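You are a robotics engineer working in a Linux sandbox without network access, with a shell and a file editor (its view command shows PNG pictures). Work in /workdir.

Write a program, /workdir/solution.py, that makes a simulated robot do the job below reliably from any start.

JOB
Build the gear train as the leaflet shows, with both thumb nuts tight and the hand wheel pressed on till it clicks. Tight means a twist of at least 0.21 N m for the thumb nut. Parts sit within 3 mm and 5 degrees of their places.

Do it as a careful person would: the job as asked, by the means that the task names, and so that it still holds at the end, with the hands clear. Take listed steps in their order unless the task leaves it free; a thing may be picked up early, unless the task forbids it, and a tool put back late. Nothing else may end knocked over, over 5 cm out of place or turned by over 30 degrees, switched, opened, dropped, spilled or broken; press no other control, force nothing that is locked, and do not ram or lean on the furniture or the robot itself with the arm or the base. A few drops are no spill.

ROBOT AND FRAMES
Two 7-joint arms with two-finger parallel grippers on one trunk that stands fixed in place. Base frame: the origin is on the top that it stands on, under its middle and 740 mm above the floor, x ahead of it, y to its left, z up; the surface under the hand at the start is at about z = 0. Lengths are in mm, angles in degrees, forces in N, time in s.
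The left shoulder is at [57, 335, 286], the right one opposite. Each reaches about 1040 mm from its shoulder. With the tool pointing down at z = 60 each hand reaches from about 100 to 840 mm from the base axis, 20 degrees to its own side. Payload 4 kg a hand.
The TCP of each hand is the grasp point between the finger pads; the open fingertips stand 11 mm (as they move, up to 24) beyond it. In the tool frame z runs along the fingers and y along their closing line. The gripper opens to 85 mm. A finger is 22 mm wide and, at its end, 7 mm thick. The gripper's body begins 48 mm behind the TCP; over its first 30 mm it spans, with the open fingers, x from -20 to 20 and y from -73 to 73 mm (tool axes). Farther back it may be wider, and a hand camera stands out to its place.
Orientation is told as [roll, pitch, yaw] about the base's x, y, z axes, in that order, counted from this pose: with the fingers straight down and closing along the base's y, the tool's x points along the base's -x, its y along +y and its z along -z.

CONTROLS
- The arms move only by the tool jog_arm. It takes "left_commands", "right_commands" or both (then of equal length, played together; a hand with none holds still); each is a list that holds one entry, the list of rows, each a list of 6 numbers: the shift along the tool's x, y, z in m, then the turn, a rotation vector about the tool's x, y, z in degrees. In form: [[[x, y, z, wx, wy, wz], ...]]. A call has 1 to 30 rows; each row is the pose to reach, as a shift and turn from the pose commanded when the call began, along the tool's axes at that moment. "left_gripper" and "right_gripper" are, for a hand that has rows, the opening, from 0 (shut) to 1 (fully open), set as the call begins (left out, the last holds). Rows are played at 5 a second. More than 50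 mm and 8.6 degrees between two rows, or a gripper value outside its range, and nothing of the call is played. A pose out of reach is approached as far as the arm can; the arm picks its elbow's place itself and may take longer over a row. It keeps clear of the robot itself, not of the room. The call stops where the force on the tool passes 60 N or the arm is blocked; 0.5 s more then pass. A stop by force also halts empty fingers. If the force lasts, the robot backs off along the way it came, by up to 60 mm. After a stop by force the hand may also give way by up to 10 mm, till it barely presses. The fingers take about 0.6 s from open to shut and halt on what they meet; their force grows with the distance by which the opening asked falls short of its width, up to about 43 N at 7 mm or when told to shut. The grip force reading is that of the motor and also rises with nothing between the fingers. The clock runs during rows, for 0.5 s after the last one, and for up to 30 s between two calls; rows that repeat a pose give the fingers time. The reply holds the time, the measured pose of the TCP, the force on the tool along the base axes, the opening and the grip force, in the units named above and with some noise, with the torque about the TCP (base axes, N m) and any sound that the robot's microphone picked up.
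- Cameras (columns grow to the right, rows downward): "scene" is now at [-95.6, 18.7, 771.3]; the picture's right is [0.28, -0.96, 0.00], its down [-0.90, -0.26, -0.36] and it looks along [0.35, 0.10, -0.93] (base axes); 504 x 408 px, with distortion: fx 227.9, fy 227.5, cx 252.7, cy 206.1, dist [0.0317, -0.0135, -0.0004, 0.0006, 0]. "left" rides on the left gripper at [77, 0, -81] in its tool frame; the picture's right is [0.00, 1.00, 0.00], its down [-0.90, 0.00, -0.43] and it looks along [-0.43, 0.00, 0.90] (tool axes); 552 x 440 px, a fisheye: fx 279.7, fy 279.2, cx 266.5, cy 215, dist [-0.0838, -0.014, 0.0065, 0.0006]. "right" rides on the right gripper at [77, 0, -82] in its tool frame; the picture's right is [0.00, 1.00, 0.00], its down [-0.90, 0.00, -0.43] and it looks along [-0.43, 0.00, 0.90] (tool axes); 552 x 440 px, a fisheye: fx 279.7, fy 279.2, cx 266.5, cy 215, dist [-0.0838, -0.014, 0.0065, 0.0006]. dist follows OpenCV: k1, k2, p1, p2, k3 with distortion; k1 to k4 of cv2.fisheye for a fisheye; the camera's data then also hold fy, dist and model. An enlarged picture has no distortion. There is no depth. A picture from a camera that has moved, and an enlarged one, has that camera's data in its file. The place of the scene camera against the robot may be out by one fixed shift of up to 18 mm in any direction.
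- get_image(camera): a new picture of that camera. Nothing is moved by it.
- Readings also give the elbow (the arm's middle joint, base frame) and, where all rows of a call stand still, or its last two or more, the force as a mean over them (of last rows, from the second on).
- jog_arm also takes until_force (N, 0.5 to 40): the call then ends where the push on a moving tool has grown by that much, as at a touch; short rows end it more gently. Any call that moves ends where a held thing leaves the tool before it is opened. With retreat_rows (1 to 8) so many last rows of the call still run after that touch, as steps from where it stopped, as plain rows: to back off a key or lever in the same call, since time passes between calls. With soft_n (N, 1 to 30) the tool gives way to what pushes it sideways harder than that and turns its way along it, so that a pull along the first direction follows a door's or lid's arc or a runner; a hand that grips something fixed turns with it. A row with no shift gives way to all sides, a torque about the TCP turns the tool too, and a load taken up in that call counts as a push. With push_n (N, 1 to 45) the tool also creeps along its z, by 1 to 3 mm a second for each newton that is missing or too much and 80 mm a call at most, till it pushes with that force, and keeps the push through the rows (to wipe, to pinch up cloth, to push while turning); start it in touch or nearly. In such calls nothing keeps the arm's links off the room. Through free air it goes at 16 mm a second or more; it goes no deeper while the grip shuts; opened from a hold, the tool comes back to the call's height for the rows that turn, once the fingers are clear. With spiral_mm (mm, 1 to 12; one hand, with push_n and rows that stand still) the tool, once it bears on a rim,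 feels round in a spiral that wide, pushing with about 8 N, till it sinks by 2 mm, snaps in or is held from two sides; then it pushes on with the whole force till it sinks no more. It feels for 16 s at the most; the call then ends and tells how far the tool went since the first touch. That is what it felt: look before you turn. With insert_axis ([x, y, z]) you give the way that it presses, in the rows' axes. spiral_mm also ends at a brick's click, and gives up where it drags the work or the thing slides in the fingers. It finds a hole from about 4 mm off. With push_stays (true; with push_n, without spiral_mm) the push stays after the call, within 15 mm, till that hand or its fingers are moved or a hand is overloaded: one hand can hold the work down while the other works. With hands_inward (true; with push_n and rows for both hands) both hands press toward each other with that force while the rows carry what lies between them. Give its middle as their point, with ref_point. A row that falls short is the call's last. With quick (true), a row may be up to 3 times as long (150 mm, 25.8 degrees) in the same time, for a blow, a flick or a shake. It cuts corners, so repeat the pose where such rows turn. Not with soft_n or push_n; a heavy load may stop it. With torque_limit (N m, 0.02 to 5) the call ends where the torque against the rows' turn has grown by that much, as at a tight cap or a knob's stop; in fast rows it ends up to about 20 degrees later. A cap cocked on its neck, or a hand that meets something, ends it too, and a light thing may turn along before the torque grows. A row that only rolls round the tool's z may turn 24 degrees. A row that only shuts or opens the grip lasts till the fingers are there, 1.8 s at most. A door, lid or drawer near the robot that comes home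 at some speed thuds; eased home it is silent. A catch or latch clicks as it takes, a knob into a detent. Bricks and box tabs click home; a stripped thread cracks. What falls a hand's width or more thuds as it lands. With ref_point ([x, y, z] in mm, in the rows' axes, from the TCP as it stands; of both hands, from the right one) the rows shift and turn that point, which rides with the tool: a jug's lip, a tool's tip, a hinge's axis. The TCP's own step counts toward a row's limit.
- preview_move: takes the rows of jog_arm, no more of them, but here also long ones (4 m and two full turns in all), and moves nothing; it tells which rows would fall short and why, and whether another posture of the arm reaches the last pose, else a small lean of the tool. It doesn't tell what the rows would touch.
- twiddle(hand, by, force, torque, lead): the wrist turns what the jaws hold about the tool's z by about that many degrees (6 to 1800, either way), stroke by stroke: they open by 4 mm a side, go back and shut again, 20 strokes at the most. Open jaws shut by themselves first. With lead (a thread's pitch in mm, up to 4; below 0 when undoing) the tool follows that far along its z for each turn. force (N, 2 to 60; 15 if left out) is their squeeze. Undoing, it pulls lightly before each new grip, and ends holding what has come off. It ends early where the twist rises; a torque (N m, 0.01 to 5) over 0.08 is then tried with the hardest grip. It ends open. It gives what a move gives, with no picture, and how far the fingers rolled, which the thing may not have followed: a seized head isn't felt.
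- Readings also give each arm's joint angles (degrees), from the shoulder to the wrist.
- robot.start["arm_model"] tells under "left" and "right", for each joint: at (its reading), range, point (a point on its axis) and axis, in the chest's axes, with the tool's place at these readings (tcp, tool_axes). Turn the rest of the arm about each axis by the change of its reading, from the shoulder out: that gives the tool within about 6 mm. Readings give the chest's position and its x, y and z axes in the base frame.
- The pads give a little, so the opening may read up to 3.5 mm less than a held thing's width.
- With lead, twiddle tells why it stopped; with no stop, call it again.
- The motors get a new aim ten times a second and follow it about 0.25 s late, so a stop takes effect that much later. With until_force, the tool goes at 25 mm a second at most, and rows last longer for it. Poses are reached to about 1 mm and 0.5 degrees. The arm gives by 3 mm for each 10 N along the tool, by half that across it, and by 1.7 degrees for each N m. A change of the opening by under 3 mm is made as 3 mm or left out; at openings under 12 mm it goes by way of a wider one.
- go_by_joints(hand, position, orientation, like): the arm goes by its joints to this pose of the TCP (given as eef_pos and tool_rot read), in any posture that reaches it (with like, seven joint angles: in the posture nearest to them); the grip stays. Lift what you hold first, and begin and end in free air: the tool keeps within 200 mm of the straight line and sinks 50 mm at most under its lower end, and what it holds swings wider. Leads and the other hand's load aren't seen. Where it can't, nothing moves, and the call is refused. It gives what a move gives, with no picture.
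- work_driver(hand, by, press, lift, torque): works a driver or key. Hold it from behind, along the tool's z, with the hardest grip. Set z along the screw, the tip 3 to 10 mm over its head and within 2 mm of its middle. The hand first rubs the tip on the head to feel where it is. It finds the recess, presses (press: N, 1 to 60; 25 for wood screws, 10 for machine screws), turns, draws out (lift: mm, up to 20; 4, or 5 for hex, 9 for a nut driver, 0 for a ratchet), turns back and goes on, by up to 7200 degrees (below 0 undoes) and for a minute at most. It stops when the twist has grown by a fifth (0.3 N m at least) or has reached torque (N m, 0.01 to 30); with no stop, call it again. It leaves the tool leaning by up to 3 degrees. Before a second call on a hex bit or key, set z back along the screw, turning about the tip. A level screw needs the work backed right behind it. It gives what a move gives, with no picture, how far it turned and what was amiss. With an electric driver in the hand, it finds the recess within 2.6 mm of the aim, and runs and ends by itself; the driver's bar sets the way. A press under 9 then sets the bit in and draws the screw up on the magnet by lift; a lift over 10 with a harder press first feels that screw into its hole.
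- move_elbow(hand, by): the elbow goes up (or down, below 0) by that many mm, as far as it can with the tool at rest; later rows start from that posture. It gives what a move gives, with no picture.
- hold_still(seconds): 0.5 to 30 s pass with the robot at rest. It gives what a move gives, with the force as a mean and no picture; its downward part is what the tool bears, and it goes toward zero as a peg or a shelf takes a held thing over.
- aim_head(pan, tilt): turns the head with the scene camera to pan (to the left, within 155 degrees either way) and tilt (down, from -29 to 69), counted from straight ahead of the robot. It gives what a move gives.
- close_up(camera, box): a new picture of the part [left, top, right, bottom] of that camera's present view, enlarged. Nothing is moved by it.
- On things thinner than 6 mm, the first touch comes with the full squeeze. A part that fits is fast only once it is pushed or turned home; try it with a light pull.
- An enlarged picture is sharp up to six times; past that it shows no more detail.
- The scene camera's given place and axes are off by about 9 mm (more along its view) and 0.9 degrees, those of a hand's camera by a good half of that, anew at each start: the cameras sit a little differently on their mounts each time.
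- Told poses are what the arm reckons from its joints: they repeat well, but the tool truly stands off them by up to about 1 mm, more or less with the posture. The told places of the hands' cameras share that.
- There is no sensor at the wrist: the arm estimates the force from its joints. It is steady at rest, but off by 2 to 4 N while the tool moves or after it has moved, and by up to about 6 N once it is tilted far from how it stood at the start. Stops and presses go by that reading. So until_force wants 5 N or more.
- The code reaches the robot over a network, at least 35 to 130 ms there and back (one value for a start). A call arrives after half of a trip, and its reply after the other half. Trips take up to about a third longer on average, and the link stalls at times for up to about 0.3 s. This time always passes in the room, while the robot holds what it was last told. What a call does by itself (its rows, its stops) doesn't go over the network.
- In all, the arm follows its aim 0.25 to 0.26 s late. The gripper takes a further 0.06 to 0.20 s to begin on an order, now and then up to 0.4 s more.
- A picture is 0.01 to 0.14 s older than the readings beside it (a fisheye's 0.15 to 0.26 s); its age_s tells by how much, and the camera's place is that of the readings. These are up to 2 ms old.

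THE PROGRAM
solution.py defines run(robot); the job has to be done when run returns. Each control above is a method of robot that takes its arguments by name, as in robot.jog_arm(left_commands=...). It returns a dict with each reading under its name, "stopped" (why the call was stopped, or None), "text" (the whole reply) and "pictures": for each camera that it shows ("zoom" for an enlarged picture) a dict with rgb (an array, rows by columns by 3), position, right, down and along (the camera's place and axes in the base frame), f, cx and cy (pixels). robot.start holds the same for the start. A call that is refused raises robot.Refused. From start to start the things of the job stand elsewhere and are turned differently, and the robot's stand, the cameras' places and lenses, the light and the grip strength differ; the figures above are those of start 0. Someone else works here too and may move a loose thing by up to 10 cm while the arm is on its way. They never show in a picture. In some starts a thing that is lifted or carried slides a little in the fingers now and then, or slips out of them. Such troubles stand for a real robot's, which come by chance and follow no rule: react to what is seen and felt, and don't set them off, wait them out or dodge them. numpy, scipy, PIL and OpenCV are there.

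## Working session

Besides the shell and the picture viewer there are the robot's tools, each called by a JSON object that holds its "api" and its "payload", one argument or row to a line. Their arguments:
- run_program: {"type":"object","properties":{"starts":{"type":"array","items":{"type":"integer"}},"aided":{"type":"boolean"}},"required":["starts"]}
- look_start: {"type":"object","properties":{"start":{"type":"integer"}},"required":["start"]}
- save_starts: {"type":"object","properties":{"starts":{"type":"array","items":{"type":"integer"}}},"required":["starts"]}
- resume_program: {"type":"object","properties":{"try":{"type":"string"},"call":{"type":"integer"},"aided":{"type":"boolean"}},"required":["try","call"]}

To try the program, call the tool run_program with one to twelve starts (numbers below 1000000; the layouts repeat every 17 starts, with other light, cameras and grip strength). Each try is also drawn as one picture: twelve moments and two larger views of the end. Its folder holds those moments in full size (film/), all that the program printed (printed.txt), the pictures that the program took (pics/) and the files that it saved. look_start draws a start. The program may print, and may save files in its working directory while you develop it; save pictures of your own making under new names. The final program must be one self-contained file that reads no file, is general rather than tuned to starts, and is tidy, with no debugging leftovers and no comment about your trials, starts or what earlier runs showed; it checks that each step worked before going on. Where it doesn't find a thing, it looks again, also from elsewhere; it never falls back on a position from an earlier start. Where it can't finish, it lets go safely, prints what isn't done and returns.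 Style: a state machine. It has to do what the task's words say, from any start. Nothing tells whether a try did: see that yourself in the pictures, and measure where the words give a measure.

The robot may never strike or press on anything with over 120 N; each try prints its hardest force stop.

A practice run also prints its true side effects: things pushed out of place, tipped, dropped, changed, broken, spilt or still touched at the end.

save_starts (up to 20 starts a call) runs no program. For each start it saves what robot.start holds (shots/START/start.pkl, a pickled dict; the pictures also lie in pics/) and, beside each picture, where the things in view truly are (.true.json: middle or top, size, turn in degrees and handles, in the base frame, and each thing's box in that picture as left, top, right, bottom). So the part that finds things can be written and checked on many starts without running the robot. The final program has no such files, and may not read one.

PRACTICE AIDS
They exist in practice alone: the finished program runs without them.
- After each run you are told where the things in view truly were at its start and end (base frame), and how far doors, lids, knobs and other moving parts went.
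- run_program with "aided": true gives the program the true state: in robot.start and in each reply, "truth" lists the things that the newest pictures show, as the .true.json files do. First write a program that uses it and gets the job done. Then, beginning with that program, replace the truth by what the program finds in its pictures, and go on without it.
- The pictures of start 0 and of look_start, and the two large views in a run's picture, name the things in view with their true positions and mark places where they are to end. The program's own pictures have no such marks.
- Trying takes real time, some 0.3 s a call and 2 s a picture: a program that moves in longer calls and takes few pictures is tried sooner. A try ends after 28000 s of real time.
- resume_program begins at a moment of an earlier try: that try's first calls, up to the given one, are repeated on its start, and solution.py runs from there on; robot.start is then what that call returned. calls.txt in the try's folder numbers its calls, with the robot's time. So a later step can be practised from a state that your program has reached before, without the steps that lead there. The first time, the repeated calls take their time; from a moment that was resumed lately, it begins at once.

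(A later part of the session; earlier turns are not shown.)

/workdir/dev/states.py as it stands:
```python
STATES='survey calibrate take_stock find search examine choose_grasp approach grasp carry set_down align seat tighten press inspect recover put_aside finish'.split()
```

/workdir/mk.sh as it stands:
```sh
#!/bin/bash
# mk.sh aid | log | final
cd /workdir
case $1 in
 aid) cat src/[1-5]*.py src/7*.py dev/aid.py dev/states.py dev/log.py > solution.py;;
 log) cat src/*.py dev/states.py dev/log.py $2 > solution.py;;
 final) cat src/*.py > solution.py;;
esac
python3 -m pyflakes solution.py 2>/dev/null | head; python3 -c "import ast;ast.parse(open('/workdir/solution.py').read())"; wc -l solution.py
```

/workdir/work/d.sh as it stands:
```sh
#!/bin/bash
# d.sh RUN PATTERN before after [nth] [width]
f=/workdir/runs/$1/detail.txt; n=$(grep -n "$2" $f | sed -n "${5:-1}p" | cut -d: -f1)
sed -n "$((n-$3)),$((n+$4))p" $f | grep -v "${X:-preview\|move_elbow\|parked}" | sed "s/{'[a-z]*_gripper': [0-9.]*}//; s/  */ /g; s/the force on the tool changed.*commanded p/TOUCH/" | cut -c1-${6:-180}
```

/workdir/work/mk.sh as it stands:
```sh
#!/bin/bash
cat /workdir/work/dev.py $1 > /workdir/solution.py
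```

{"api": "run_program", "payload": {
  "starts": [165,166,167,168,169,170,171,172,173,174,175,176],
  "aided": true
}}

```text
start 165: the program ran to its end; ended at 884 s after 371 calls; force stops 0; side effects: none; picture: runs/027_start165/film.png
truly, at the start (base frame, mm): red gear middle [421.0, 345.0, 20.0], turned -49.0 degrees; yellow gear middle [459.0, 427.0, 20.0], turned -180.0 degrees; green gear middle [258.0, 262.0, 15.0], turned 114.0 degrees; short spacer middle [423.0, 266.0, 5.0], turned 136.0 degrees; blue pinion middle [187.0, 177.0, 32.0], turned -10.0 degrees; long pillar middle [102.0, 121.0, 21.0], turned 4.0 degrees; long pillar middle [366.0, -14.0, 21.0], turned -68.0 degrees; bearing bridge middle [361.0, 64.0, 19.0], turned -135.0 degrees; thumb nut middle [432.0, 49.0, 8.0], turned 48.0 degrees; thumb nut middle [283.0, -65.0, 8.0], turned -13.0 degrees; hand wheel middle [113.0, -3.0, 11.0], turned -171.0 degrees; leaflet middle [501.0, -77.0, 133.0], turned -135.0 degrees
truly, at the end (base frame, mm): red gear middle [339.0, 162.0, 32.0], turned -2.0 degrees; yellow gear middle [313.0, 137.0, 32.0], turned -153.0 degrees; green gear middle [288.0, 111.0, 37.0], turned 79.0 degrees; short spacer middle [287.0, 111.0, 17.0], turned -145.0 degrees; blue pinion middle [262.0, 85.0, 44.0], turned -40.0 degrees; long pillar middle [231.0, 55.0, 31.0], turned -40.0 degrees; long pillar middle [370.0, 193.0, 31.0], turned -126.0 degrees; bearing bridge middle [300.0, 125.0, 56.0], turned -135.0 degrees; thumb nut middle [370.0, 193.0, 66.0], turned -27.0 degrees; thumb nut middle [231.0, 54.0, 66.0], turned -50.0 degrees; hand wheel middle [262.0, 85.0, 77.0], turned -170.0 degrees; filament spool middle [283.0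, -735.0, 33.0], turned 45.0 degrees
truly, parts that move: cordless heat gun power switch turns from -12 (shut) to 12 (open) degrees: -12 at the start, -12 to -12 on the way, -12 at the end
SLIDE short spacer carry [ 0.6 -2.  -0.2] 0
calls 313 cpu 14

start 166: the program ran to its end; ended at 988 s after 409 calls; force stops 0; side effects: none; picture: runs/027_start166/film.png
truly, at the start (base frame, mm): red gear middle [413.0, 397.0, 20.0], turned -112.0 degrees; yellow gear middle [524.0, 175.0, 20.0], turned -134.0 degrees; green gear middle [425.0, 261.0, 15.0], turned 136.0 degrees; short spacer middle [497.0, 238.0, 5.0], turned -7.0 degrees; blue pinion middle [107.0, -203.0, 32.0], turned -163.0 degrees; long pillar middle [267.0, -60.0, 21.0], turned 31.0 degrees; long pillar middle [144.0, -152.0, 21.0], turned -119.0 degrees; bearing bridge middle [361.0, 64.0, 19.0], turned -135.0 degrees; thumb nut middle [226.0, -97.0, 8.0], turned -119.0 degrees; thumb nut middle [123.0, 34.0, 8.0], turned -50.0 degrees; hand wheel middle [196.0, 163.0, 11.0], turned -32.0 degrees; leaflet middle [417.0, -105.0, 133.0], turned -137.0 degrees; cordless heat gun power switch middle [694.0, -314.0, 195.0], turned to -12.0 degrees (shut -12.0, open 12.0)
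truly, at the end (base frame, mm): red gear middle [339.0, 162.0, 32.0], turned -81.0 degrees; yellow gear middle [313.0, 137.0, 32.0], turned -66.0 degrees; green gear middle [288.0, 111.0, 37.0], turned -162.0 degrees; short spacer middle [288.0, 111.0, 17.0], turned 59.0 degrees; blue pinion middle [262.0, 85.0, 44.0], turned 118.0 degrees; long pillar middle [370.0, 193.0, 31.0], turned 153.0 degrees; long pillar middle [232.0, 54.0, 31.0], turned -179.0 degrees; bearing bridge middle [301.0, 124.0, 56.0], turned -135.0 degrees; thumb nut middle [370.0, 193.0, 66.0], turned 135.0 degrees; thumb nut middle [231.0, 54.0, 66.0], turned -79.0 degrees; hand wheel middle [262.0, 85.0, 77.0], turned -62.0 degrees; filament spool middle [283.0, -735.0, 33.0], turned 45.0 degrees
truly, parts that move: cordless heat gun power switch turns from -12 (shut) to 12 (open) degrees: -12 at the start, -12 to -12 on the way, -12 at the end
S SLIDE thumb nut carry [ 2.2 -0.1  0.6] 0
S calls 348 cpu 16

start 167: the program ran to its end; ended at 979 s after 411 calls; force stops 0; side effects: none; picture: runs/027_start167/film.png
truly, at the start (base frame, mm): red gear middle [148.0, 284.0, 20.0], turned 40.0 degrees; yellow gear middle [565.0, 216.0, 20.0], turned 8.0 degrees; green gear middle [451.0, 285.0, 15.0], turned -26.0 degrees; short spacer middle [467.0, 170.0, 5.0], turned -113.0 degrees; blue pinion middle [77.0, 104.0, 32.0], turned -127.0 degrees; long pillar middle [205.0, 167.0, 21.0], turned -168.0 degrees; long pillar middle [105.0, -154.0, 21.0], turned -116.0 degrees; bearing bridge middle [361.0, 64.0, 19.0], turned -135.0 degrees; thumb nut middle [126.0, 176.0, 8.0], turned -88.0 degrees; thumb nut middle [268.0, 229.0, 8.0], turned 89.0 degrees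; hand wheel middle [269.0, -77.0, 11.0], turned 170.0 degrees; leaflet middle [494.0, -91.0, 133.0], turned -134.0 degrees
truly, at the end (base frame, mm): red gear middle [339.0, 162.0, 32.0], turned -2.0 degrees; yellow gear middle [314.0, 137.0, 32.0], turned 69.0 degrees; green gear middle [288.0, 111.0, 37.0], turned 35.0 degrees; short spacer middle [288.0, 111.0, 17.0], turned -101.0 degrees; blue pinion middle [262.0, 85.0, 44.0], turned -171.0 degrees; long pillar middle [370.0, 193.0, 31.0], turned 161.0 degrees; long pillar middle [231.0, 54.0, 31.0], turned -160.0 degrees; bearing bridge middle [301.0, 124.0, 56.0], turned -135.0 degrees; thumb nut middle [231.0, 54.0, 66.0], turned -116.0 degrees; thumb nut middle [370.0, 193.0, 66.0], turned 49.0 degrees; hand wheel middle [262.0, 85.0, 77.0], turned 170.0 degrees; filament spool middle [283.0, -735.0, 33.0], turned 45.0 degrees
truly, parts that move: cordless heat gun power switch turns from -12 (shut) to 12 (open) degrees: -12 at the start, -12 to -12 on the way, -12 at the end
calls 344 cpu 15

start 168: the program ran to its end; ended at 960 s after 385 calls; force stops 0; side effects: none; picture: runs/027_start168/film.png
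truly, at the start (base frame, mm): red gear middle [486.0, 225.0, 20.0], turned -88.0 degrees; yellow gear middle [237.0, 183.0, 20.0], turned 30.0 degrees; green gear middle [599.0, 300.0, 15.0], turned -91.0 degrees; short spacer middle [296.0, 254.0, 5.0], turned -107.0 degrees; blue pinion middle [66.0, -150.0, 32.0], turned -94.0 degrees; long pillar middle [270.0, -132.0, 21.0], turned -97.0 degrees; long pillar middle [181.0, 141.0, 21.0], turned -37.0 degrees; bearing bridge middle [361.0, 64.0, 19.0], turned -135.0 degrees; thumb nut middle [250.0, -74.0, 8.0], turned 78.0 degrees; thumb nut middle [113.0, 32.0, 8.0], turned 52.0 degrees; hand wheel middle [372.0, -14.0, 11.0], turned -2.0 degrees; leaflet middle [501.0, -77.0, 133.0], turned -135.0 degrees; cordless heat gun power switch middle [694.0, -314.0, 195.0], turned to -12.0 degrees (shut -12.0, open 12.0)
truly, at the end (base frame, mm): red gear middle [339.0, 162.0, 32.0], turned -25.0 degrees; yellow gear middle [313.0, 137.0, 32.0], turned 1.0 degrees; green gear middle [288.0, 111.0, 37.0], turned -51.0 degrees; short spacer middle [288.0, 111.0, 17.0], turned -137.0 degrees; blue pinion middle [262.0, 85.0, 44.0], turned -141.0 degrees; long pillar middle [231.0, 54.0, 31.0], turned 172.0 degrees; long pillar middle [370.0, 193.0, 31.0], turned -67.0 degrees; bearing bridge middle [301.0, 124.0, 56.0], turned -135.0 degrees; thumb nut middle [370.0, 193.0, 66.0], turned 59.0 degrees; thumb nut middle [231.0, 54.0, 66.0], turned 35.0 degrees; hand wheel middle [262.0, 85.0, 77.0], turned -92.0 degrees; filament spool middle [283.0, -735.0, 33.0], turned 45.0 degrees
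truly, parts that move: cordless heat gun power switch turns from -12 (shut) to 12 (open) degrees: -12 at the start, -12 to -12 on the way, -12 at the end
calls 325 cpu 14

start 169: the program ran to its end; ended at 981 s after 411 calls; force stops 0; side effects: none; picture: runs/027_start169/film.png
truly, at the start (base frame, mm): red gear middle [636.0, 251.0, 20.0], turned -102.0 degrees; yellow gear middle [438.0, 333.0, 20.0], turned -88.0 degrees; green gear middle [499.0, 444.0, 15.0], turned 156.0 degrees; short spacer middle [290.0, 376.0, 5.0], turned 7.0 degrees; blue pinion middle [84.0, 133.0, 32.0], turned -97.0 degrees; long pillar middle [481.0, 156.0, 21.0], turned -33.0 degrees; long pillar middle [187.0, -160.0, 21.0], turned 135.0 degrees; bearing bridge middle [361.0, 134.0, 19.0], turned -135.0 degrees; thumb nut middle [177.0, 253.0, 8.0], turned 148.0 degrees; thumb nut middle [235.0, -35.0, 8.0], turned 49.0 degrees; hand wheel middle [56.0, -108.0, 11.0], turned 80.0 degrees; leaflet middle [485.0, -27.0, 133.0], turned -136.0 degrees; cordless heat gun power switch middle [694.0, -243.0, 195.0], turned to -12.0 degrees (shut -12.0, open 12.0)
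truly, at the end (base frame, mm): red gear middle [339.0, 233.0, 32.0], turned -56.0 degrees; yellow gear middle [313.0, 207.0, 32.0], turned -43.0 degrees; green gear middle [288.0, 182.0, 37.0], turned -175.0 degrees; short spacer middle [288.0, 182.0, 17.0], turned 12.0 degrees; blue pinion middle [262.0, 156.0, 44.0], turned -142.0 degrees; long pillar middle [370.0, 264.0, 31.0], turned -109.0 degrees; bearing bridge middle [301.0, 195.0, 56.0], turned -135.0 degrees; thumb nut middle [370.0, 264.0, 66.0], turned 115.0 degrees; thumb nut middle [231.0, 125.0, 66.0], turned 34.0 degrees; hand wheel middle [262.0, 156.0, 77.0], turned -130.0 degrees; filament spool middle [283.0, -665.0, 33.0], turned 45.0 degrees
truly, parts that move: cordless heat gun power switch turns from -12 (shut) to 12 (open) degrees: -12 at the start, -12 to -12 on the way, -12 at the end
calls 346 cpu 15

start 170: the program ran to its end; ended at 1158 s after 504 calls; force stops 0; side effects: none; picture: runs/027_start170/film.png
truly, at the start (base frame, mm): red gear middle [150.0, 290.0, 20.0], turned -40.0 degrees; yellow gear middle [336.0, 273.0, 20.0], turned 40.0 degrees; green gear middle [461.0, 193.0, 15.0], turned 94.0 degrees; short spacer middle [235.0, 225.0, 5.0], turned -158.0 degrees; blue pinion middle [39.0, 121.0, 32.0], turned 21.0 degrees; long pillar middle [133.0, 128.0, 21.0], turned 23.0 degrees; long pillar middle [148.0, -214.0, 21.0], turned 141.0 degrees; bearing bridge middle [290.0, 64.0, 19.0], turned -135.0 degrees; thumb nut middle [170.0, -124.0, 8.0], turned -27.0 degrees; thumb nut middle [14.0, -239.0, 8.0], turned -17.0 degrees; hand wheel middle [216.0, -77.0, 11.0], turned -32.0 degrees; leaflet middle [492.0, -13.0, 133.0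], turned -136.0 degrees; cordless heat gun power switch middle [623.0, -314.0, 195.0], turned to -12.0 degrees (shut -12.0, open 12.0); cordless heat gun middle [605.0, -355.0, 99.0], turned -115.0 degrees; pliers middle [741.0, -104.0, 18.0], turned 45.0 degrees
truly, at the end (base frame, mm): red gear middle [268.0, 162.0, 32.0], turned -77.0 degrees; yellow gear middle [243.0, 137.0, 32.0], turned 33.0 degrees; green gear middle [217.0, 111.0, 37.0], turned 72.0 degrees; short spacer middle [217.0, 111.0, 17.0], turned 112.0 degrees; long pillar middle [300.0, 193.0, 31.0], turned -67.0 degrees; long pillar middle [160.0, 54.0, 31.0], turned 80.0 degrees; bearing bridge middle [230.0, 124.0, 56.0], turned -135.0 degrees; thumb nut middle [299.0, 193.0, 66.0], turned -100.0 degrees; thumb nut middle [161.0, 54.0, 66.0], turned 77.0 degrees; hand wheel middle [192.0, 86.0, 77.0], turned -106.0 degrees; filament spool middle [212.0, -735.0, 33.0], turned 45.0 degrees; build plate middle [404.0, -588.0, 20.0], turned 45.0 degrees
truly, parts that move: cordless heat gun power switch turns from -12 (shut) to 12 (open) degrees: -12 at the start, -12 to -12 on the way, -12 at the end
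thumb nut: the fingers closed to 0.0 mm
E calls 425 cpu 18

start 171: the program ran to its end; ended at 1119 s after 461 calls; force stops 0; side effects: none; picture: runs/027_start171/film.png
truly, at the start (base frame, mm): red gear middle [496.0, 290.0, 20.0], turned -148.0 degrees; yellow gear middle [187.0, 225.0, 20.0], turned 69.0 degrees; green gear middle [424.0, 358.0, 15.0], turned 123.0 degrees; short spacer middle [582.0, 302.0, 5.0], turned 52.0 degrees; blue pinion middle [376.0, -7.0, 32.0], turned -30.0 degrees; long pillar middle [167.0, -178.0, 21.0], turned 56.0 degrees; long pillar middle [135.0, 141.0, 21.0], turned -15.0 degrees; bearing bridge middle [361.0, 64.0, 19.0], turned -135.0 degrees; thumb nut middle [217.0, -140.0, 8.0], turned 106.0 degrees; thumb nut middle [42.0, 65.0, 8.0], turned -146.0 degrees; hand wheel middle [262.0, -93.0, 11.0], turned -70.0 degrees; leaflet middle [504.0, -63.0, 133.0], turned -135.0 degrees
truly, at the end (base frame, mm): red gear middle [339.0, 162.0, 32.0], turned -112.0 degrees; yellow gear middle [313.0, 136.0, 32.0], turned 38.0 degrees; green gear middle [288.0, 111.0, 37.0], turned 170.0 degrees; short spacer middle [288.0, 111.0, 17.0], turned 99.0 degrees; blue pinion middle [262.0, 86.0, 44.0], turned -79.0 degrees; long pillar middle [232.0, 54.0, 31.0], turned -5.0 degrees; long pillar middle [370.0, 194.0, 31.0], turned -45.0 degrees; bearing bridge middle [301.0, 124.0, 56.0], turned -135.0 degrees; thumb nut middle [231.0, 54.0, 66.0], turned 62.0 degrees; thumb nut middle [370.0, 193.0, 66.0], turned 147.0 degrees; hand wheel middle [262.0, 86.0, 77.0], turned -130.0 degrees; filament spool middle [283.0, -735.0, 33.0], turned 45.0 degrees
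truly, parts that move: cordless heat gun power switch turns from -12 (shut) to 12 (open) degrees: -12 at the start, -12 to -12 on the way, -12 at the end
E SLIDE thumb nut set_down [ 0.6 -0.5 -2.2] 1
S calls 390 cpu 17

start 172: the program ran to its end; ended at 1073 s after 476 calls; force stops 0; side effects: none; picture: runs/027_start172/film.png
truly, at the start (base frame, mm): red gear middle [514.0, 227.0, 20.0], turned -25.0 degrees; yellow gear middle [401.0, 408.0, 20.0], turned -168.0 degrees; green gear middle [157.0, 196.0, 15.0], turned -157.0 degrees; short spacer middle [314.0, 353.0, 5.0], turned 136.0 degrees; blue pinion middle [245.0, 154.0, 32.0], turned 101.0 degrees; long pillar middle [89.0, -19.0, 21.0], turned -178.0 degrees; long pillar middle [113.0, 118.0, 21.0], turned 18.0 degrees; bearing bridge middle [325.0, 28.0, 19.0], turned -135.0 degrees; thumb nut middle [212.0, -99.0, 8.0], turned 50.0 degrees; thumb nut middle [308.0, -58.0, 8.0], turned -179.0 degrees; hand wheel middle [171.0, -191.0, 11.0], turned 143.0 degrees; leaflet middle [465.0, -104.0, 133.0], turned -133.0 degrees; cordless heat gun power switch middle [659.0, -350.0, 195.0], turned to -12.0 degrees (shut -12.0, open 12.0)
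truly, at the end (base frame, mm): red gear middle [303.0, 127.0, 32.0], turned 30.0 degrees; yellow gear middle [278.0, 101.0, 32.0], turned 37.0 degrees; green gear middle [252.0, 76.0, 37.0], turned 168.0 degrees; short spacer middle [252.0, 76.0, 17.0], turned 92.0 degrees; blue pinion middle [227.0, 50.0, 44.0], turned 71.0 degrees; long pillar middle [196.0, 19.0, 31.0], turned -121.0 degrees; bearing bridge middle [266.0, 89.0, 56.0], turned -135.0 degrees; thumb nut middle [196.0, 19.0, 66.0], turned -28.0 degrees; thumb nut middle [334.0, 158.0, 66.0], turned 97.0 degrees; hand wheel middle [227.0, 50.0, 77.0], turned 130.0 degrees; filament spool middle [247.0, -771.0, 33.0], turned 45.0 degrees; build plate middle [439.0, -623.0, 20.0], turned 45.0 degrees
truly, parts that move: cordless heat gun power switch turns from -12 (shut) to 12 (open) degrees: -12 at the start, -12 to -12 on the way, -12 at the end
S SLIDE hand wheel carry [ 120.5 -100.4   91.4] 79
hand wheel: the left arm was stopped in row 7 (left hand): the held thing left the tool
E calls 396 cpu 19

start 173: the program ran to its end; ended at 1112 s after 519 calls; force stops 0; side effects: none; picture: runs/027_start173/film.png
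truly, at the start (base frame, mm): red gear middle [329.0, 368.0, 20.0], turned -55.0 degrees; yellow gear middle [243.0, 577.0, 20.0], turned -163.0 degrees; green gear middle [226.0, 460.0, 15.0], turned -154.0 degrees; short spacer middle [138.0, 327.0, 5.0], turned -103.0 degrees; blue pinion middle [373.0, 96.0, 32.0], turned -89.0 degrees; long pillar middle [354.0, 305.0, 21.0], turned -85.0 degrees; long pillar middle [357.0, 140.0, 21.0], turned -163.0 degrees; bearing bridge middle [310.0, 200.0, 19.0], turned -90.0 degrees; thumb nut middle [48.0, 201.0, 8.0], turned -26.0 degrees; thumb nut middle [322.0, 6.0, 8.0], turned -162.0 degrees; hand wheel middle [171.0, -153.0, 11.0], turned -86.0 degrees; leaflet middle [510.0, 215.0, 133.0], turned -89.0 degrees; pliers middle [747.0, 401.0, 18.0], turned 90.0 degrees
truly, at the end (base frame, mm): red gear middle [225.0, 254.0, 32.0], turned -38.0 degrees; yellow gear middle [225.0, 218.0, 32.0], turned 90.0 degrees; green gear middle [225.0, 182.0, 37.0], turned 94.0 degrees; short spacer middle [225.0, 182.0, 17.0], turned 42.0 degrees; blue pinion middle [225.0, 146.0, 44.0], turned -46.0 degrees; long pillar middle [225.0, 298.0, 31.0], turned -175.0 degrees; long pillar middle [225.0, 102.0, 31.0], turned 122.0 degrees; bearing bridge middle [225.0, 200.0, 56.0], turned -90.0 degrees; thumb nut middle [225.0, 298.0, 66.0], turned -145.0 degrees; thumb nut middle [225.0, 102.0, 66.0], turned -124.0 degrees; hand wheel middle [225.0, 146.0, 77.0], turned -101.0 degrees; stepper driver middle [104.0, -770.0, 16.0], turned -90.0 degrees; stepper driver middle [156.0, -795.0, 16.0], turned 90.0 degrees; fan bridge middle [222.0, -805.0, 24.0], turned -90.0 degrees; stepper driver middle [104.0, -820.0, 16.0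], turned 90.0 degrees; stepper driver middle [156.0, -845.0, 16.0], turned -90.0 degrees
truly, parts that move: cordless heat gun power switch turns from -12 (shut) to 12 (open) degrees: -12 at the start, -12 to -12 on the way, -12 at the end
S calls 434 cpu 21

start 174: the program ran to its end; ended at 1022 s after 427 calls; force stops 0; side effects: none; picture: runs/027_start174/film.png
truly, at the start (base frame, mm): red gear middle [162.0, -274.0, 20.0], turned -42.0 degrees; yellow gear middle [89.0, 84.0, 20.0], turned -88.0 degrees; green gear middle [197.0, -17.0, 15.0], turned 115.0 degrees; short spacer middle [26.0, -138.0, 5.0], turned 18.0 degrees; blue pinion middle [181.0, -183.0, 32.0], turned -146.0 degrees; long pillar middle [518.0, -190.0, 21.0], turned -30.0 degrees; long pillar middle [342.0, -377.0, 21.0], turned 58.0 degrees; bearing bridge middle [361.0, -134.0, 19.0], turned -45.0 degrees; thumb nut middle [451.0, -156.0, 8.0], turned -128.0 degrees; thumb nut middle [411.0, -451.0, 8.0], turned 109.0 degrees; hand wheel middle [579.0, -322.0, 11.0], turned 165.0 degrees; leaflet middle [501.0, 6.0, 133.0], turned -45.0 degrees; cordless heat gun power switch middle [738.0, 199.0, 195.0], turned to -12.0 degrees (shut -12.0, open 12.0)
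truly, at the end (base frame, mm): red gear middle [262.0, -156.0, 32.0], turned -71.0 degrees; yellow gear middle [288.0, -182.0, 32.0], turned 149.0 degrees; green gear middle [313.0, -207.0, 37.0], turned 144.0 degrees; short spacer middle [313.0, -207.0, 17.0], turned 50.0 degrees; blue pinion middle [339.0, -233.0, 44.0], turned -119.0 degrees; long pillar middle [370.0, -264.0, 31.0], turned 45.0 degrees; long pillar middle [231.0, -125.0, 31.0], turned -154.0 degrees; bearing bridge middle [301.0, -195.0, 56.0], turned -45.0 degrees; thumb nut middle [231.0, -125.0, 66.0], turned -50.0 degrees; thumb nut middle [370.0, -264.0, 66.0], turned 57.0 degrees; hand wheel middle [339.0, -233.0, 77.0], turned 120.0 degrees
truly, parts that move: cordless heat gun power switch turns from -12 (shut) to 12 (open) degrees: -12 at the start, -12 to -12 on the way, -12 at the end
S calls 361 cpu 16

start 175: the program ran to its end; ended at 905 s after 383 calls; force stops 0; side effects: none; picture: runs/027_start175/film.png
truly, at the start (base frame, mm): red gear middle [225.0, 259.0, 20.0], turned 138.0 degrees; yellow gear middle [111.0, 8.0, 20.0], turned -75.0 degrees; green gear middle [180.0, 93.0, 15.0], turned 11.0 degrees; short spacer middle [188.0, -6.0, 5.0], turned 22.0 degrees; blue pinion middle [494.0, -470.0, 32.0], turned 149.0 degrees; long pillar middle [461.0, -84.0, 21.0], turned 92.0 degrees; long pillar middle [526.0, -210.0, 21.0], turned -161.0 degrees; bearing bridge middle [361.0, -64.0, 19.0], turned -45.0 degrees; thumb nut middle [497.0, -135.0, 8.0], turned 6.0 degrees; thumb nut middle [289.0, -270.0, 8.0], turned -140.0 degrees; hand wheel middle [246.0, -221.0, 11.0], turned 92.0 degrees; leaflet middle [540.0, 28.0, 133.0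], turned -44.0 degrees; cordless heat gun power switch middle [738.0, 270.0, 195.0], turned to -12.0 degrees (shut -12.0, open 12.0)
truly, at the end (base frame, mm): red gear middle [262.0, -86.0, 32.0], turned -164.0 degrees; yellow gear middle [288.0, -111.0, 32.0], turned -163.0 degrees; green gear middle [313.0, -136.0, 37.0], turned -99.0 degrees; short spacer middle [314.0, -136.0, 17.0], turned 30.0 degrees; blue pinion middle [339.0, -162.0, 44.0], turned 119.0 degrees; long pillar middle [231.0, -54.0, 31.0], turned -132.0 degrees; long pillar middle [370.0, -194.0, 31.0], turned 140.0 degrees; bearing bridge middle [301.0, -124.0, 56.0], turned -45.0 degrees; thumb nut middle [370.0, -193.0, 66.0], turned 54.0 degrees; thumb nut middle [231.0, -54.0, 66.0], turned -127.0 degrees; hand wheel middle [339.0, -162.0, 77.0], turned 122.0 degrees
truly, parts that move: cordless heat gun power switch turns from -12 (shut) to 12 (open) degrees: -12 at the start, -12 to -12 on the way, -12 at the end
calls 323 cpu 14

start 176: the program ran to its end; ended at 966 s after 414 calls; force stops 0; side effects: none; picture: runs/027_start176/film.png
truly, at the start (base frame, mm): red gear middle [170.0, 12.0, 20.0], turned -139.0 degrees; yellow gear middle [136.0, 109.0, 20.0], turned -8.0 degrees; green gear middle [112.0, -138.0, 15.0], turned 133.0 degrees; short spacer middle [295.0, 3.0, 5.0], turned 40.0 degrees; blue pinion middle [419.0, -112.0, 32.0], turned 53.0 degrees; long pillar middle [287.0, -352.0, 21.0], turned 14.0 degrees; long pillar middle [502.0, -244.0, 21.0], turned 163.0 degrees; bearing bridge middle [361.0, -134.0, 19.0], turned -45.0 degrees; thumb nut middle [376.0, -324.0, 8.0], turned -39.0 degrees; thumb nut middle [198.0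, -261.0, 8.0], turned -158.0 degrees; hand wheel middle [445.0, -514.0, 11.0], turned 26.0 degrees; leaflet middle [501.0, 6.0, 133.0], turned -45.0 degrees; cordless heat gun power switch middle [738.0, 199.0, 195.0], turned to -12.0 degrees (shut -12.0, open 12.0)
truly, at the end (base frame, mm): red gear middle [262.0, -156.0, 32.0], turned -111.0 degrees; yellow gear middle [288.0, -181.0, 32.0], turned -127.0 degrees; green gear middle [313.0, -207.0, 37.0], turned -171.0 degrees; short spacer middle [313.0, -207.0, 17.0], turned 99.0 degrees; blue pinion middle [339.0, -233.0, 44.0], turned 83.0 degrees; long pillar middle [231.0, -126.0, 31.0], turned 55.0 degrees; long pillar middle [370.0, -264.0, 31.0], turned 104.0 degrees; bearing bridge middle [301.0, -195.0, 56.0], turned -45.0 degrees; thumb nut middle [370.0, -264.0, 66.0], turned -39.0 degrees; thumb nut middle [231.0, -125.0, 66.0], turned -140.0 degrees; hand wheel middle [339.0, -233.0, 77.0], turned 12.0 degrees
truly, parts that move: cordless heat gun power switch turns from -12 (shut) to 12 (open) degrees: -12 at the start, -12 to -12 on the way, -12 at the end
calls 348 cpu 15
```

```bash
cd /workdir; cd work; ./d.sh 027_start170 "SETBACK" 22 30 1 200
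```

```text
 268 481.7 r [230.4 124.4 128. 45. 0.1] w40.4/0 F[-0.1 -1.2 1.1] | [170.0, -124.0, 8.0] rel [-218.6 133.6 118.9] tilt 0 z [0.0, 15.0]
 269 486.1 r [230.4 124.2 319.8 -80.2 0.2] w85.2/0 F[-1.2 -0.4 1.3] | [170.0, -124.0, 8.0] rel [233.2 102.3 312.4] tilt 0 z [0.0, 15.0]
 270 490.3 r [ 484.9 -337.6 318.9 -79.9 -0.2] w85.2/0 F[ 1.9 -2. 1.5] | [170.0, -124.0, 8.0] rel [-264.4 271.5 312.8] tilt 0 z [0.0, 15.0]
 271 494.6 r [ 124.4 -693.7 320.6 -79.9 0.3] w85.2/0 F[-0.4 -2.5 1. ] | [14.0, -239.0, 8.0] rel [-468.6 28.9 310.2] tilt 0 z [0.0, 15.0]
 plan left [ 169.8 -120.6 -0. ] [269.9 0. 2.5 28. 16. 0. 0. ] 45 None
APPROACH thumb nut cpu 13
 275 502.1 l [468.3 359. 227.8 -2.7 0. ] w44.4/0 F[-0.2 1.1 0.4] | [170.0, -124.0, 8.0] rel [-275.2 496.1 220.7] tilt 0 z [0.0, 15.0]
 276 506.6 l [ 171. -121.6 126.2 -90.1 -0.3] w44.4/0 F[-0.6 0. -0.9] | [170.0, -124.0, 8.0] rel [ 3. 1.4 118.2] tilt 0 z [0.0, 15.0]
 pic 47 left
 279 509.0 l [ 169.9 -122.8 123.5 -90. 0.3] w44.4/0 F[-0.6 0.2 -0.2] | [170.0, -124.0, 8.0] rel [ 0.6 0.1 115.5] tilt 0 z [0.0, 15.0]
 280 512.6 l [ 169.4 -123. 71.6 -90. 0.3] w44.4/0 F[-0.2 0.1 -0.1] {'until_force': 9.0} | [170.0, -124.0, 8.0] rel [ 0.7 -0.5 63.6] tilt 0 z [0.0, 15.0]
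 pic 48 left
 part thumb nut [ 15.6 -234.3 0. ] yaw -0 tilt 0 q 1.00 | err [ 1.6 4.7 -0.5] tilt 0
 part thumb nut [ 169.3 -123.1 -0. ] yaw -0 tilt -0 q 0.98 | err [-0.7 0.9 -0.5] tilt 0
GRASP thumb nut cpu 14
 283 515.0 l [ 169.3 -123.2 70.8 -90. -0.2] w44.4/0 F[0.7 0.4 0.5] | [170.0, -124.0, 8.0] rel [ 1. -0.6 62.8] tilt 0 z [0.0, 15.0]
 284 518.2 l [ 170. -122.8 26.2 -90. -0.2] w44.4/0 F[ 0.2 0.8 -0.2] {'until_force': 9.0} | [182.0, -36.0, 8.0] rel [-86.7 -12. 18.5] tilt 0 z [0.0, 15.0]
 285 520.1 l [ 169.5 -123.1 26.1 -90.1 -0.2] w0.0/30 F[0.2 1. 0.1] | [182.0, -36.0, 8.0] rel [-87.1 -12.4 18.3] tilt 0 z [0.0, 15.0]
SETBACK the fingers closed to 0.0 mm
RECOVER thumb nut cpu 14
 286 521.5 l [ 169.3 -122.7 128.8 -90. -0.1] w0.0/30 F[ 0.6 1.1 -1.7] | [182.0, -36.0, 8.0] rel [-86.5 -12.3 121. ] tilt 0 z [0.0, 15.0]
TAKE_STOCK thumb nut cpu 14
 287 525.4 l [390.2 44.8 319.2 -51.2 -0.1] w84.8/0 F[-1.6 -0.4 -0.1] | [182.0, -36.0, 8.0] rel [-66.9 212.3 311.7] tilt 0 z [0.0, 15.0]
 288 529.0 l [430.9 476.3 320.9 16.5 -0.2] w84.8/0 F[-0.2 -0.3 -1. ] | [182.0, -36.0, 8.0] rel [-383.1 420.5 314.2] tilt 0 z [0.0, 15.0]
 289 532.4 l [122.9 693. 320. 80.3 0.1] w84.8/0 F[1.2 0.1 0. ] | [182.0, -36.0, 8.0] rel [-709.2 179.5 311.7] tilt 0 z [0.0, 15.0]
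 pic 49 scene
 pic 50 scene
 pic 51 scene
 pic 52 scene
 pic 53 scene
 pic 54 scene
 part hand wheel [215.5 -75.3 -0. ] yaw 0 tilt -0 q 0.99 | err [-0.5 1.7 -0. ] tilt 0
 part thumb nut [ 15.7 -234.3 0. ] yaw -0 tilt 0 q 1.00 | err [ 1.7 4.7 -0.5] tilt 0
 part thumb nut [181.8 -34.2 -0. ] yaw -0 tilt -0 q 1.00 | err [-0.2 1.8 -0.5] tilt 0
FIND thumb nut cpu 14
EXAMINE thumb nut cpu 14
 298 539.8 l [123.1 693.1 320.1 198.8 0.3] w84.8/0 F[-0.7 -0.4 -0.5] | [182.0, -36.0, 8.0] rel [ 177.6 -710.8 309.3] tilt 0 z [0.0, 15.0]
 299 543.8 l [379.4 522.8 256.8 78.3 -0.2] w84.8/0 F[-0.2 0.4 0. ] | [182.0, -36.0, 8.0] rel [-586.3 -81.3 250.4] tilt 0 z [0.0, 15.0]
 300 547.8 l [422. 215.8 191.8 -41.7 -0.2] w84.8/0 F[-0.4 1.3 0.5] | [182.0, -36.0, 8.0] rel [-11. 348.3 182.6] tilt 0 z [0.0, 15.0]
 301 551.8 l [ 215.2 -23.7 128.4 -161.6 -0.2] w84.8/0 F[-0.3 0.6 0.8] | [182.0, -36.0, 8.0] rel [ 35.8 -0.8 120.3] tilt 0 z [0.0, 15.0]
 pic 55 left
 304 556.6 l [171.1 -1.9 128.7 -71.4 -0. ] w84.8/0 F[-0.6 -0.2 -0.5] | [182.0, -36.0, 8.0] rel [ 35.8 -0.3 120.7] tilt 0 z [0.0, 15.0]
 pic 56 left
 307 561.3 l [148.4 -44.9 127.8 18.6 -0.1] w84.8/0 F[1.3 0.3 0.1] | [182.0, -36.0, 8.0] rel [ 34.9 2.3 119.7] tilt 0 z [0.0, 15.0]
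 pic 57 left
 part thumb nut [ 15.7 -234.3 0. ] yaw -0 tilt 0 q 1.00 | err [ 1.7 4.7 -0.5] tilt 0
```

View /workdir/runs/027_start170/film.png

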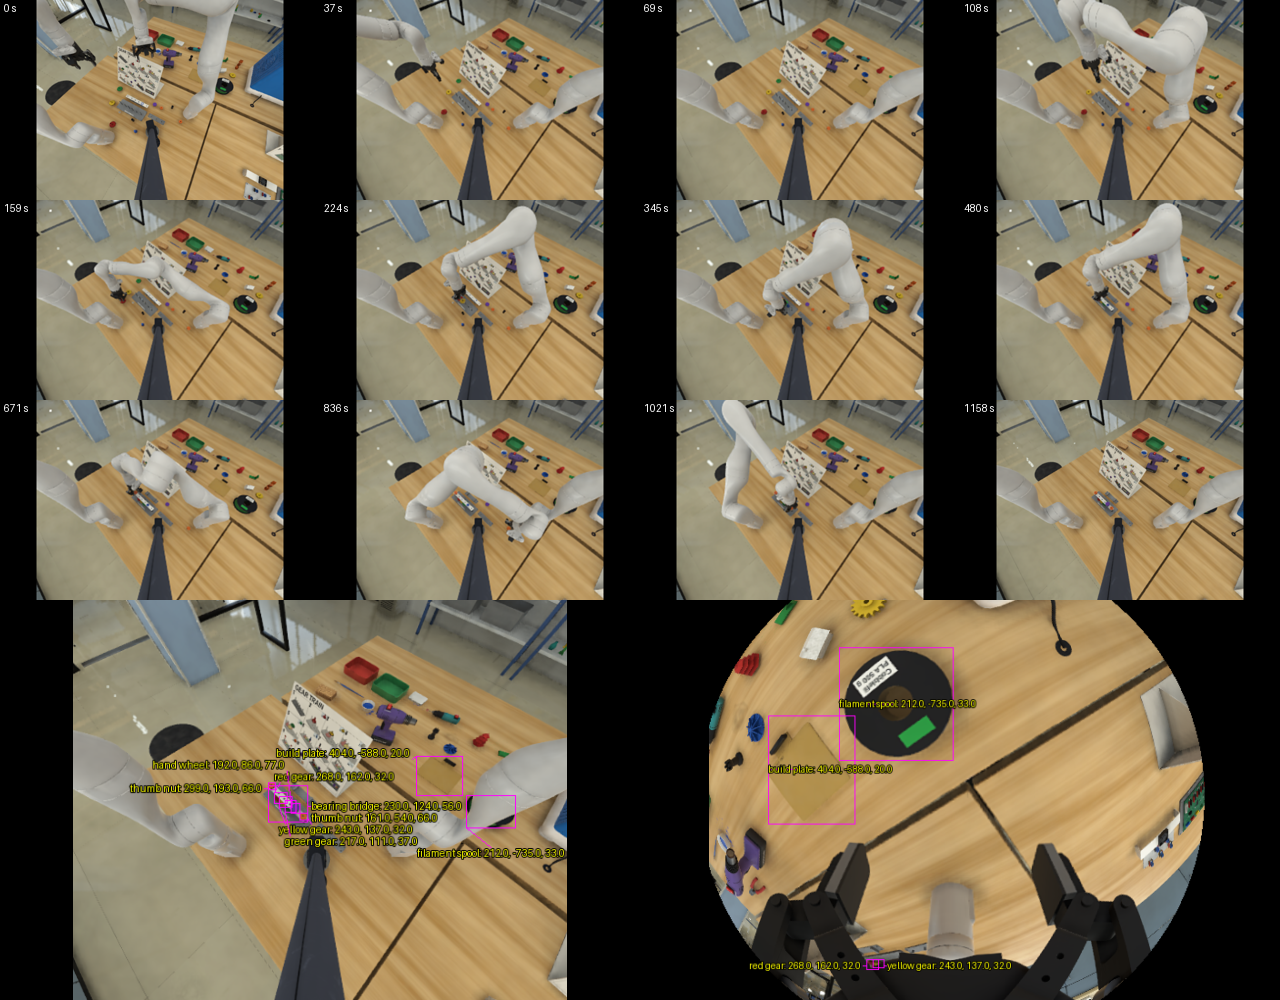

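```bash
cd /workdir; ./mk.sh final; awk 'length>100{print FILENAME": "FNR}' solution.py; python3 -m pyflakes solution.py; python3 -m pycodestyle --max-line-length=100 solution.py 2>&1 | head; python3 - <<'E'
import re,ast,collections
s=open('/workdir/solution.py').read(); t=ast.parse(s)
c=collections.Counter(re.findall(r'[A-Za-z_]\w*',s))
names=set()
for n in ast.walk(t):
    if isinstance(n,(ast.FunctionDef,ast.ClassDef)): names.add(n.name)
    if isinstance(n,ast.Name) and isinstance(n.ctx,ast.Store): names.add(n.id)
    if isinstance(n,ast.Attribute) and isinstance(n.ctx,ast.Store): names.add(n.attr)
    if isinstance(n,ast.arg): names.add(n.arg)
print([n for n in names if c[n]<2])
E
grep -n -i "open(\|truth\|debug\|trial\|start [0-9]\|print" solution.py; grep -n -B3 -A2 "^# -----" solution.py | grep -v "^--" | cut -c1-90 | head -70
```

```text
1970 solution.py
python3.13: No module named pycodestyle
['__call__']
1672:                print(f"{self.step.kind.name}: {setback}")
1721:        print(f"{self.step.kind.name}: it is nowhere to be seen")
1964:            print(f"While clearing the hands: {setback}")
1966:            print("Not done:", ", ".join(step.kind.name for step in self.steps))
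16-from scipy.ndimage import map_coordinates
17-from scipy.spatial.transform import Rotation
18-
19:# ---------------------------------------------------------------------------- the kit
20-
21-
109-TOOTH_HEIGHT = 10.0
110-THREAD_LEAD = 1.25
111-
112:# ---------------------------------------------------------------------------- geometr
113-
114-TOOL_DOWN = np.diag([-1.0, 1.0, -1.0])
263-        return replace(turned, foot=self.foot + shift + self.middle - turned.middle)
264-
265-
266:# ---------------------------------------------------------------------------- picture
267-
268-
310-    return link("close_up", camera=name, box=box)["pictures"]["zoom"]
311-
312-
313:# ---------------------------------------------------------------------------- outline
314-
315-WOOD_SHARES = (0.435, 0.345, 0.22)      # of red, green and blue in the table's colour
542-    return changes
543-
544-
545:# ---------------------------------------------------------------------------- the arm
546-
547-FULL_OPENING = 85.0
782-        return enlarge(self.link, self.side, View(whole, self.mount), points, 0.8)
783-
784-
785:# ---------------------------------------------------------------------------- the ben
786-
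787-TRUNK_RADIUS = 52.0
994-                    break
995-
996-
997:# ---------------------------------------------------------------------------- plannin
998-
999-FINGER_ROOM = 16.0          # how much wider than a part the fingers open
1292-        raise Setback(f"no arm can take the {part.kind.name}")
1293-
1294-
1295:# ---------------------------------------------------------------------------- findin
1296-
1297-GOOD_MATCH = 0.9            # of an outline with a patch, from which a part is plainl
1615-        return replace(part, checked=True) if part.quality > 0.5 else None
1616-
1617-
1618:# ---------------------------------------------------------------------------- the jo
1619-
1620-STATES_PER_STEP = 120       # after so many states without a finished step, it gives 
python3.13: No module named pyflakes
```

```bash
cd /workdir; cp solution.py work/final_v1.py; md5sum solution.py
```

```text
ed7e8fc3fedf92380e8c84a0671949b2  solution.py
```

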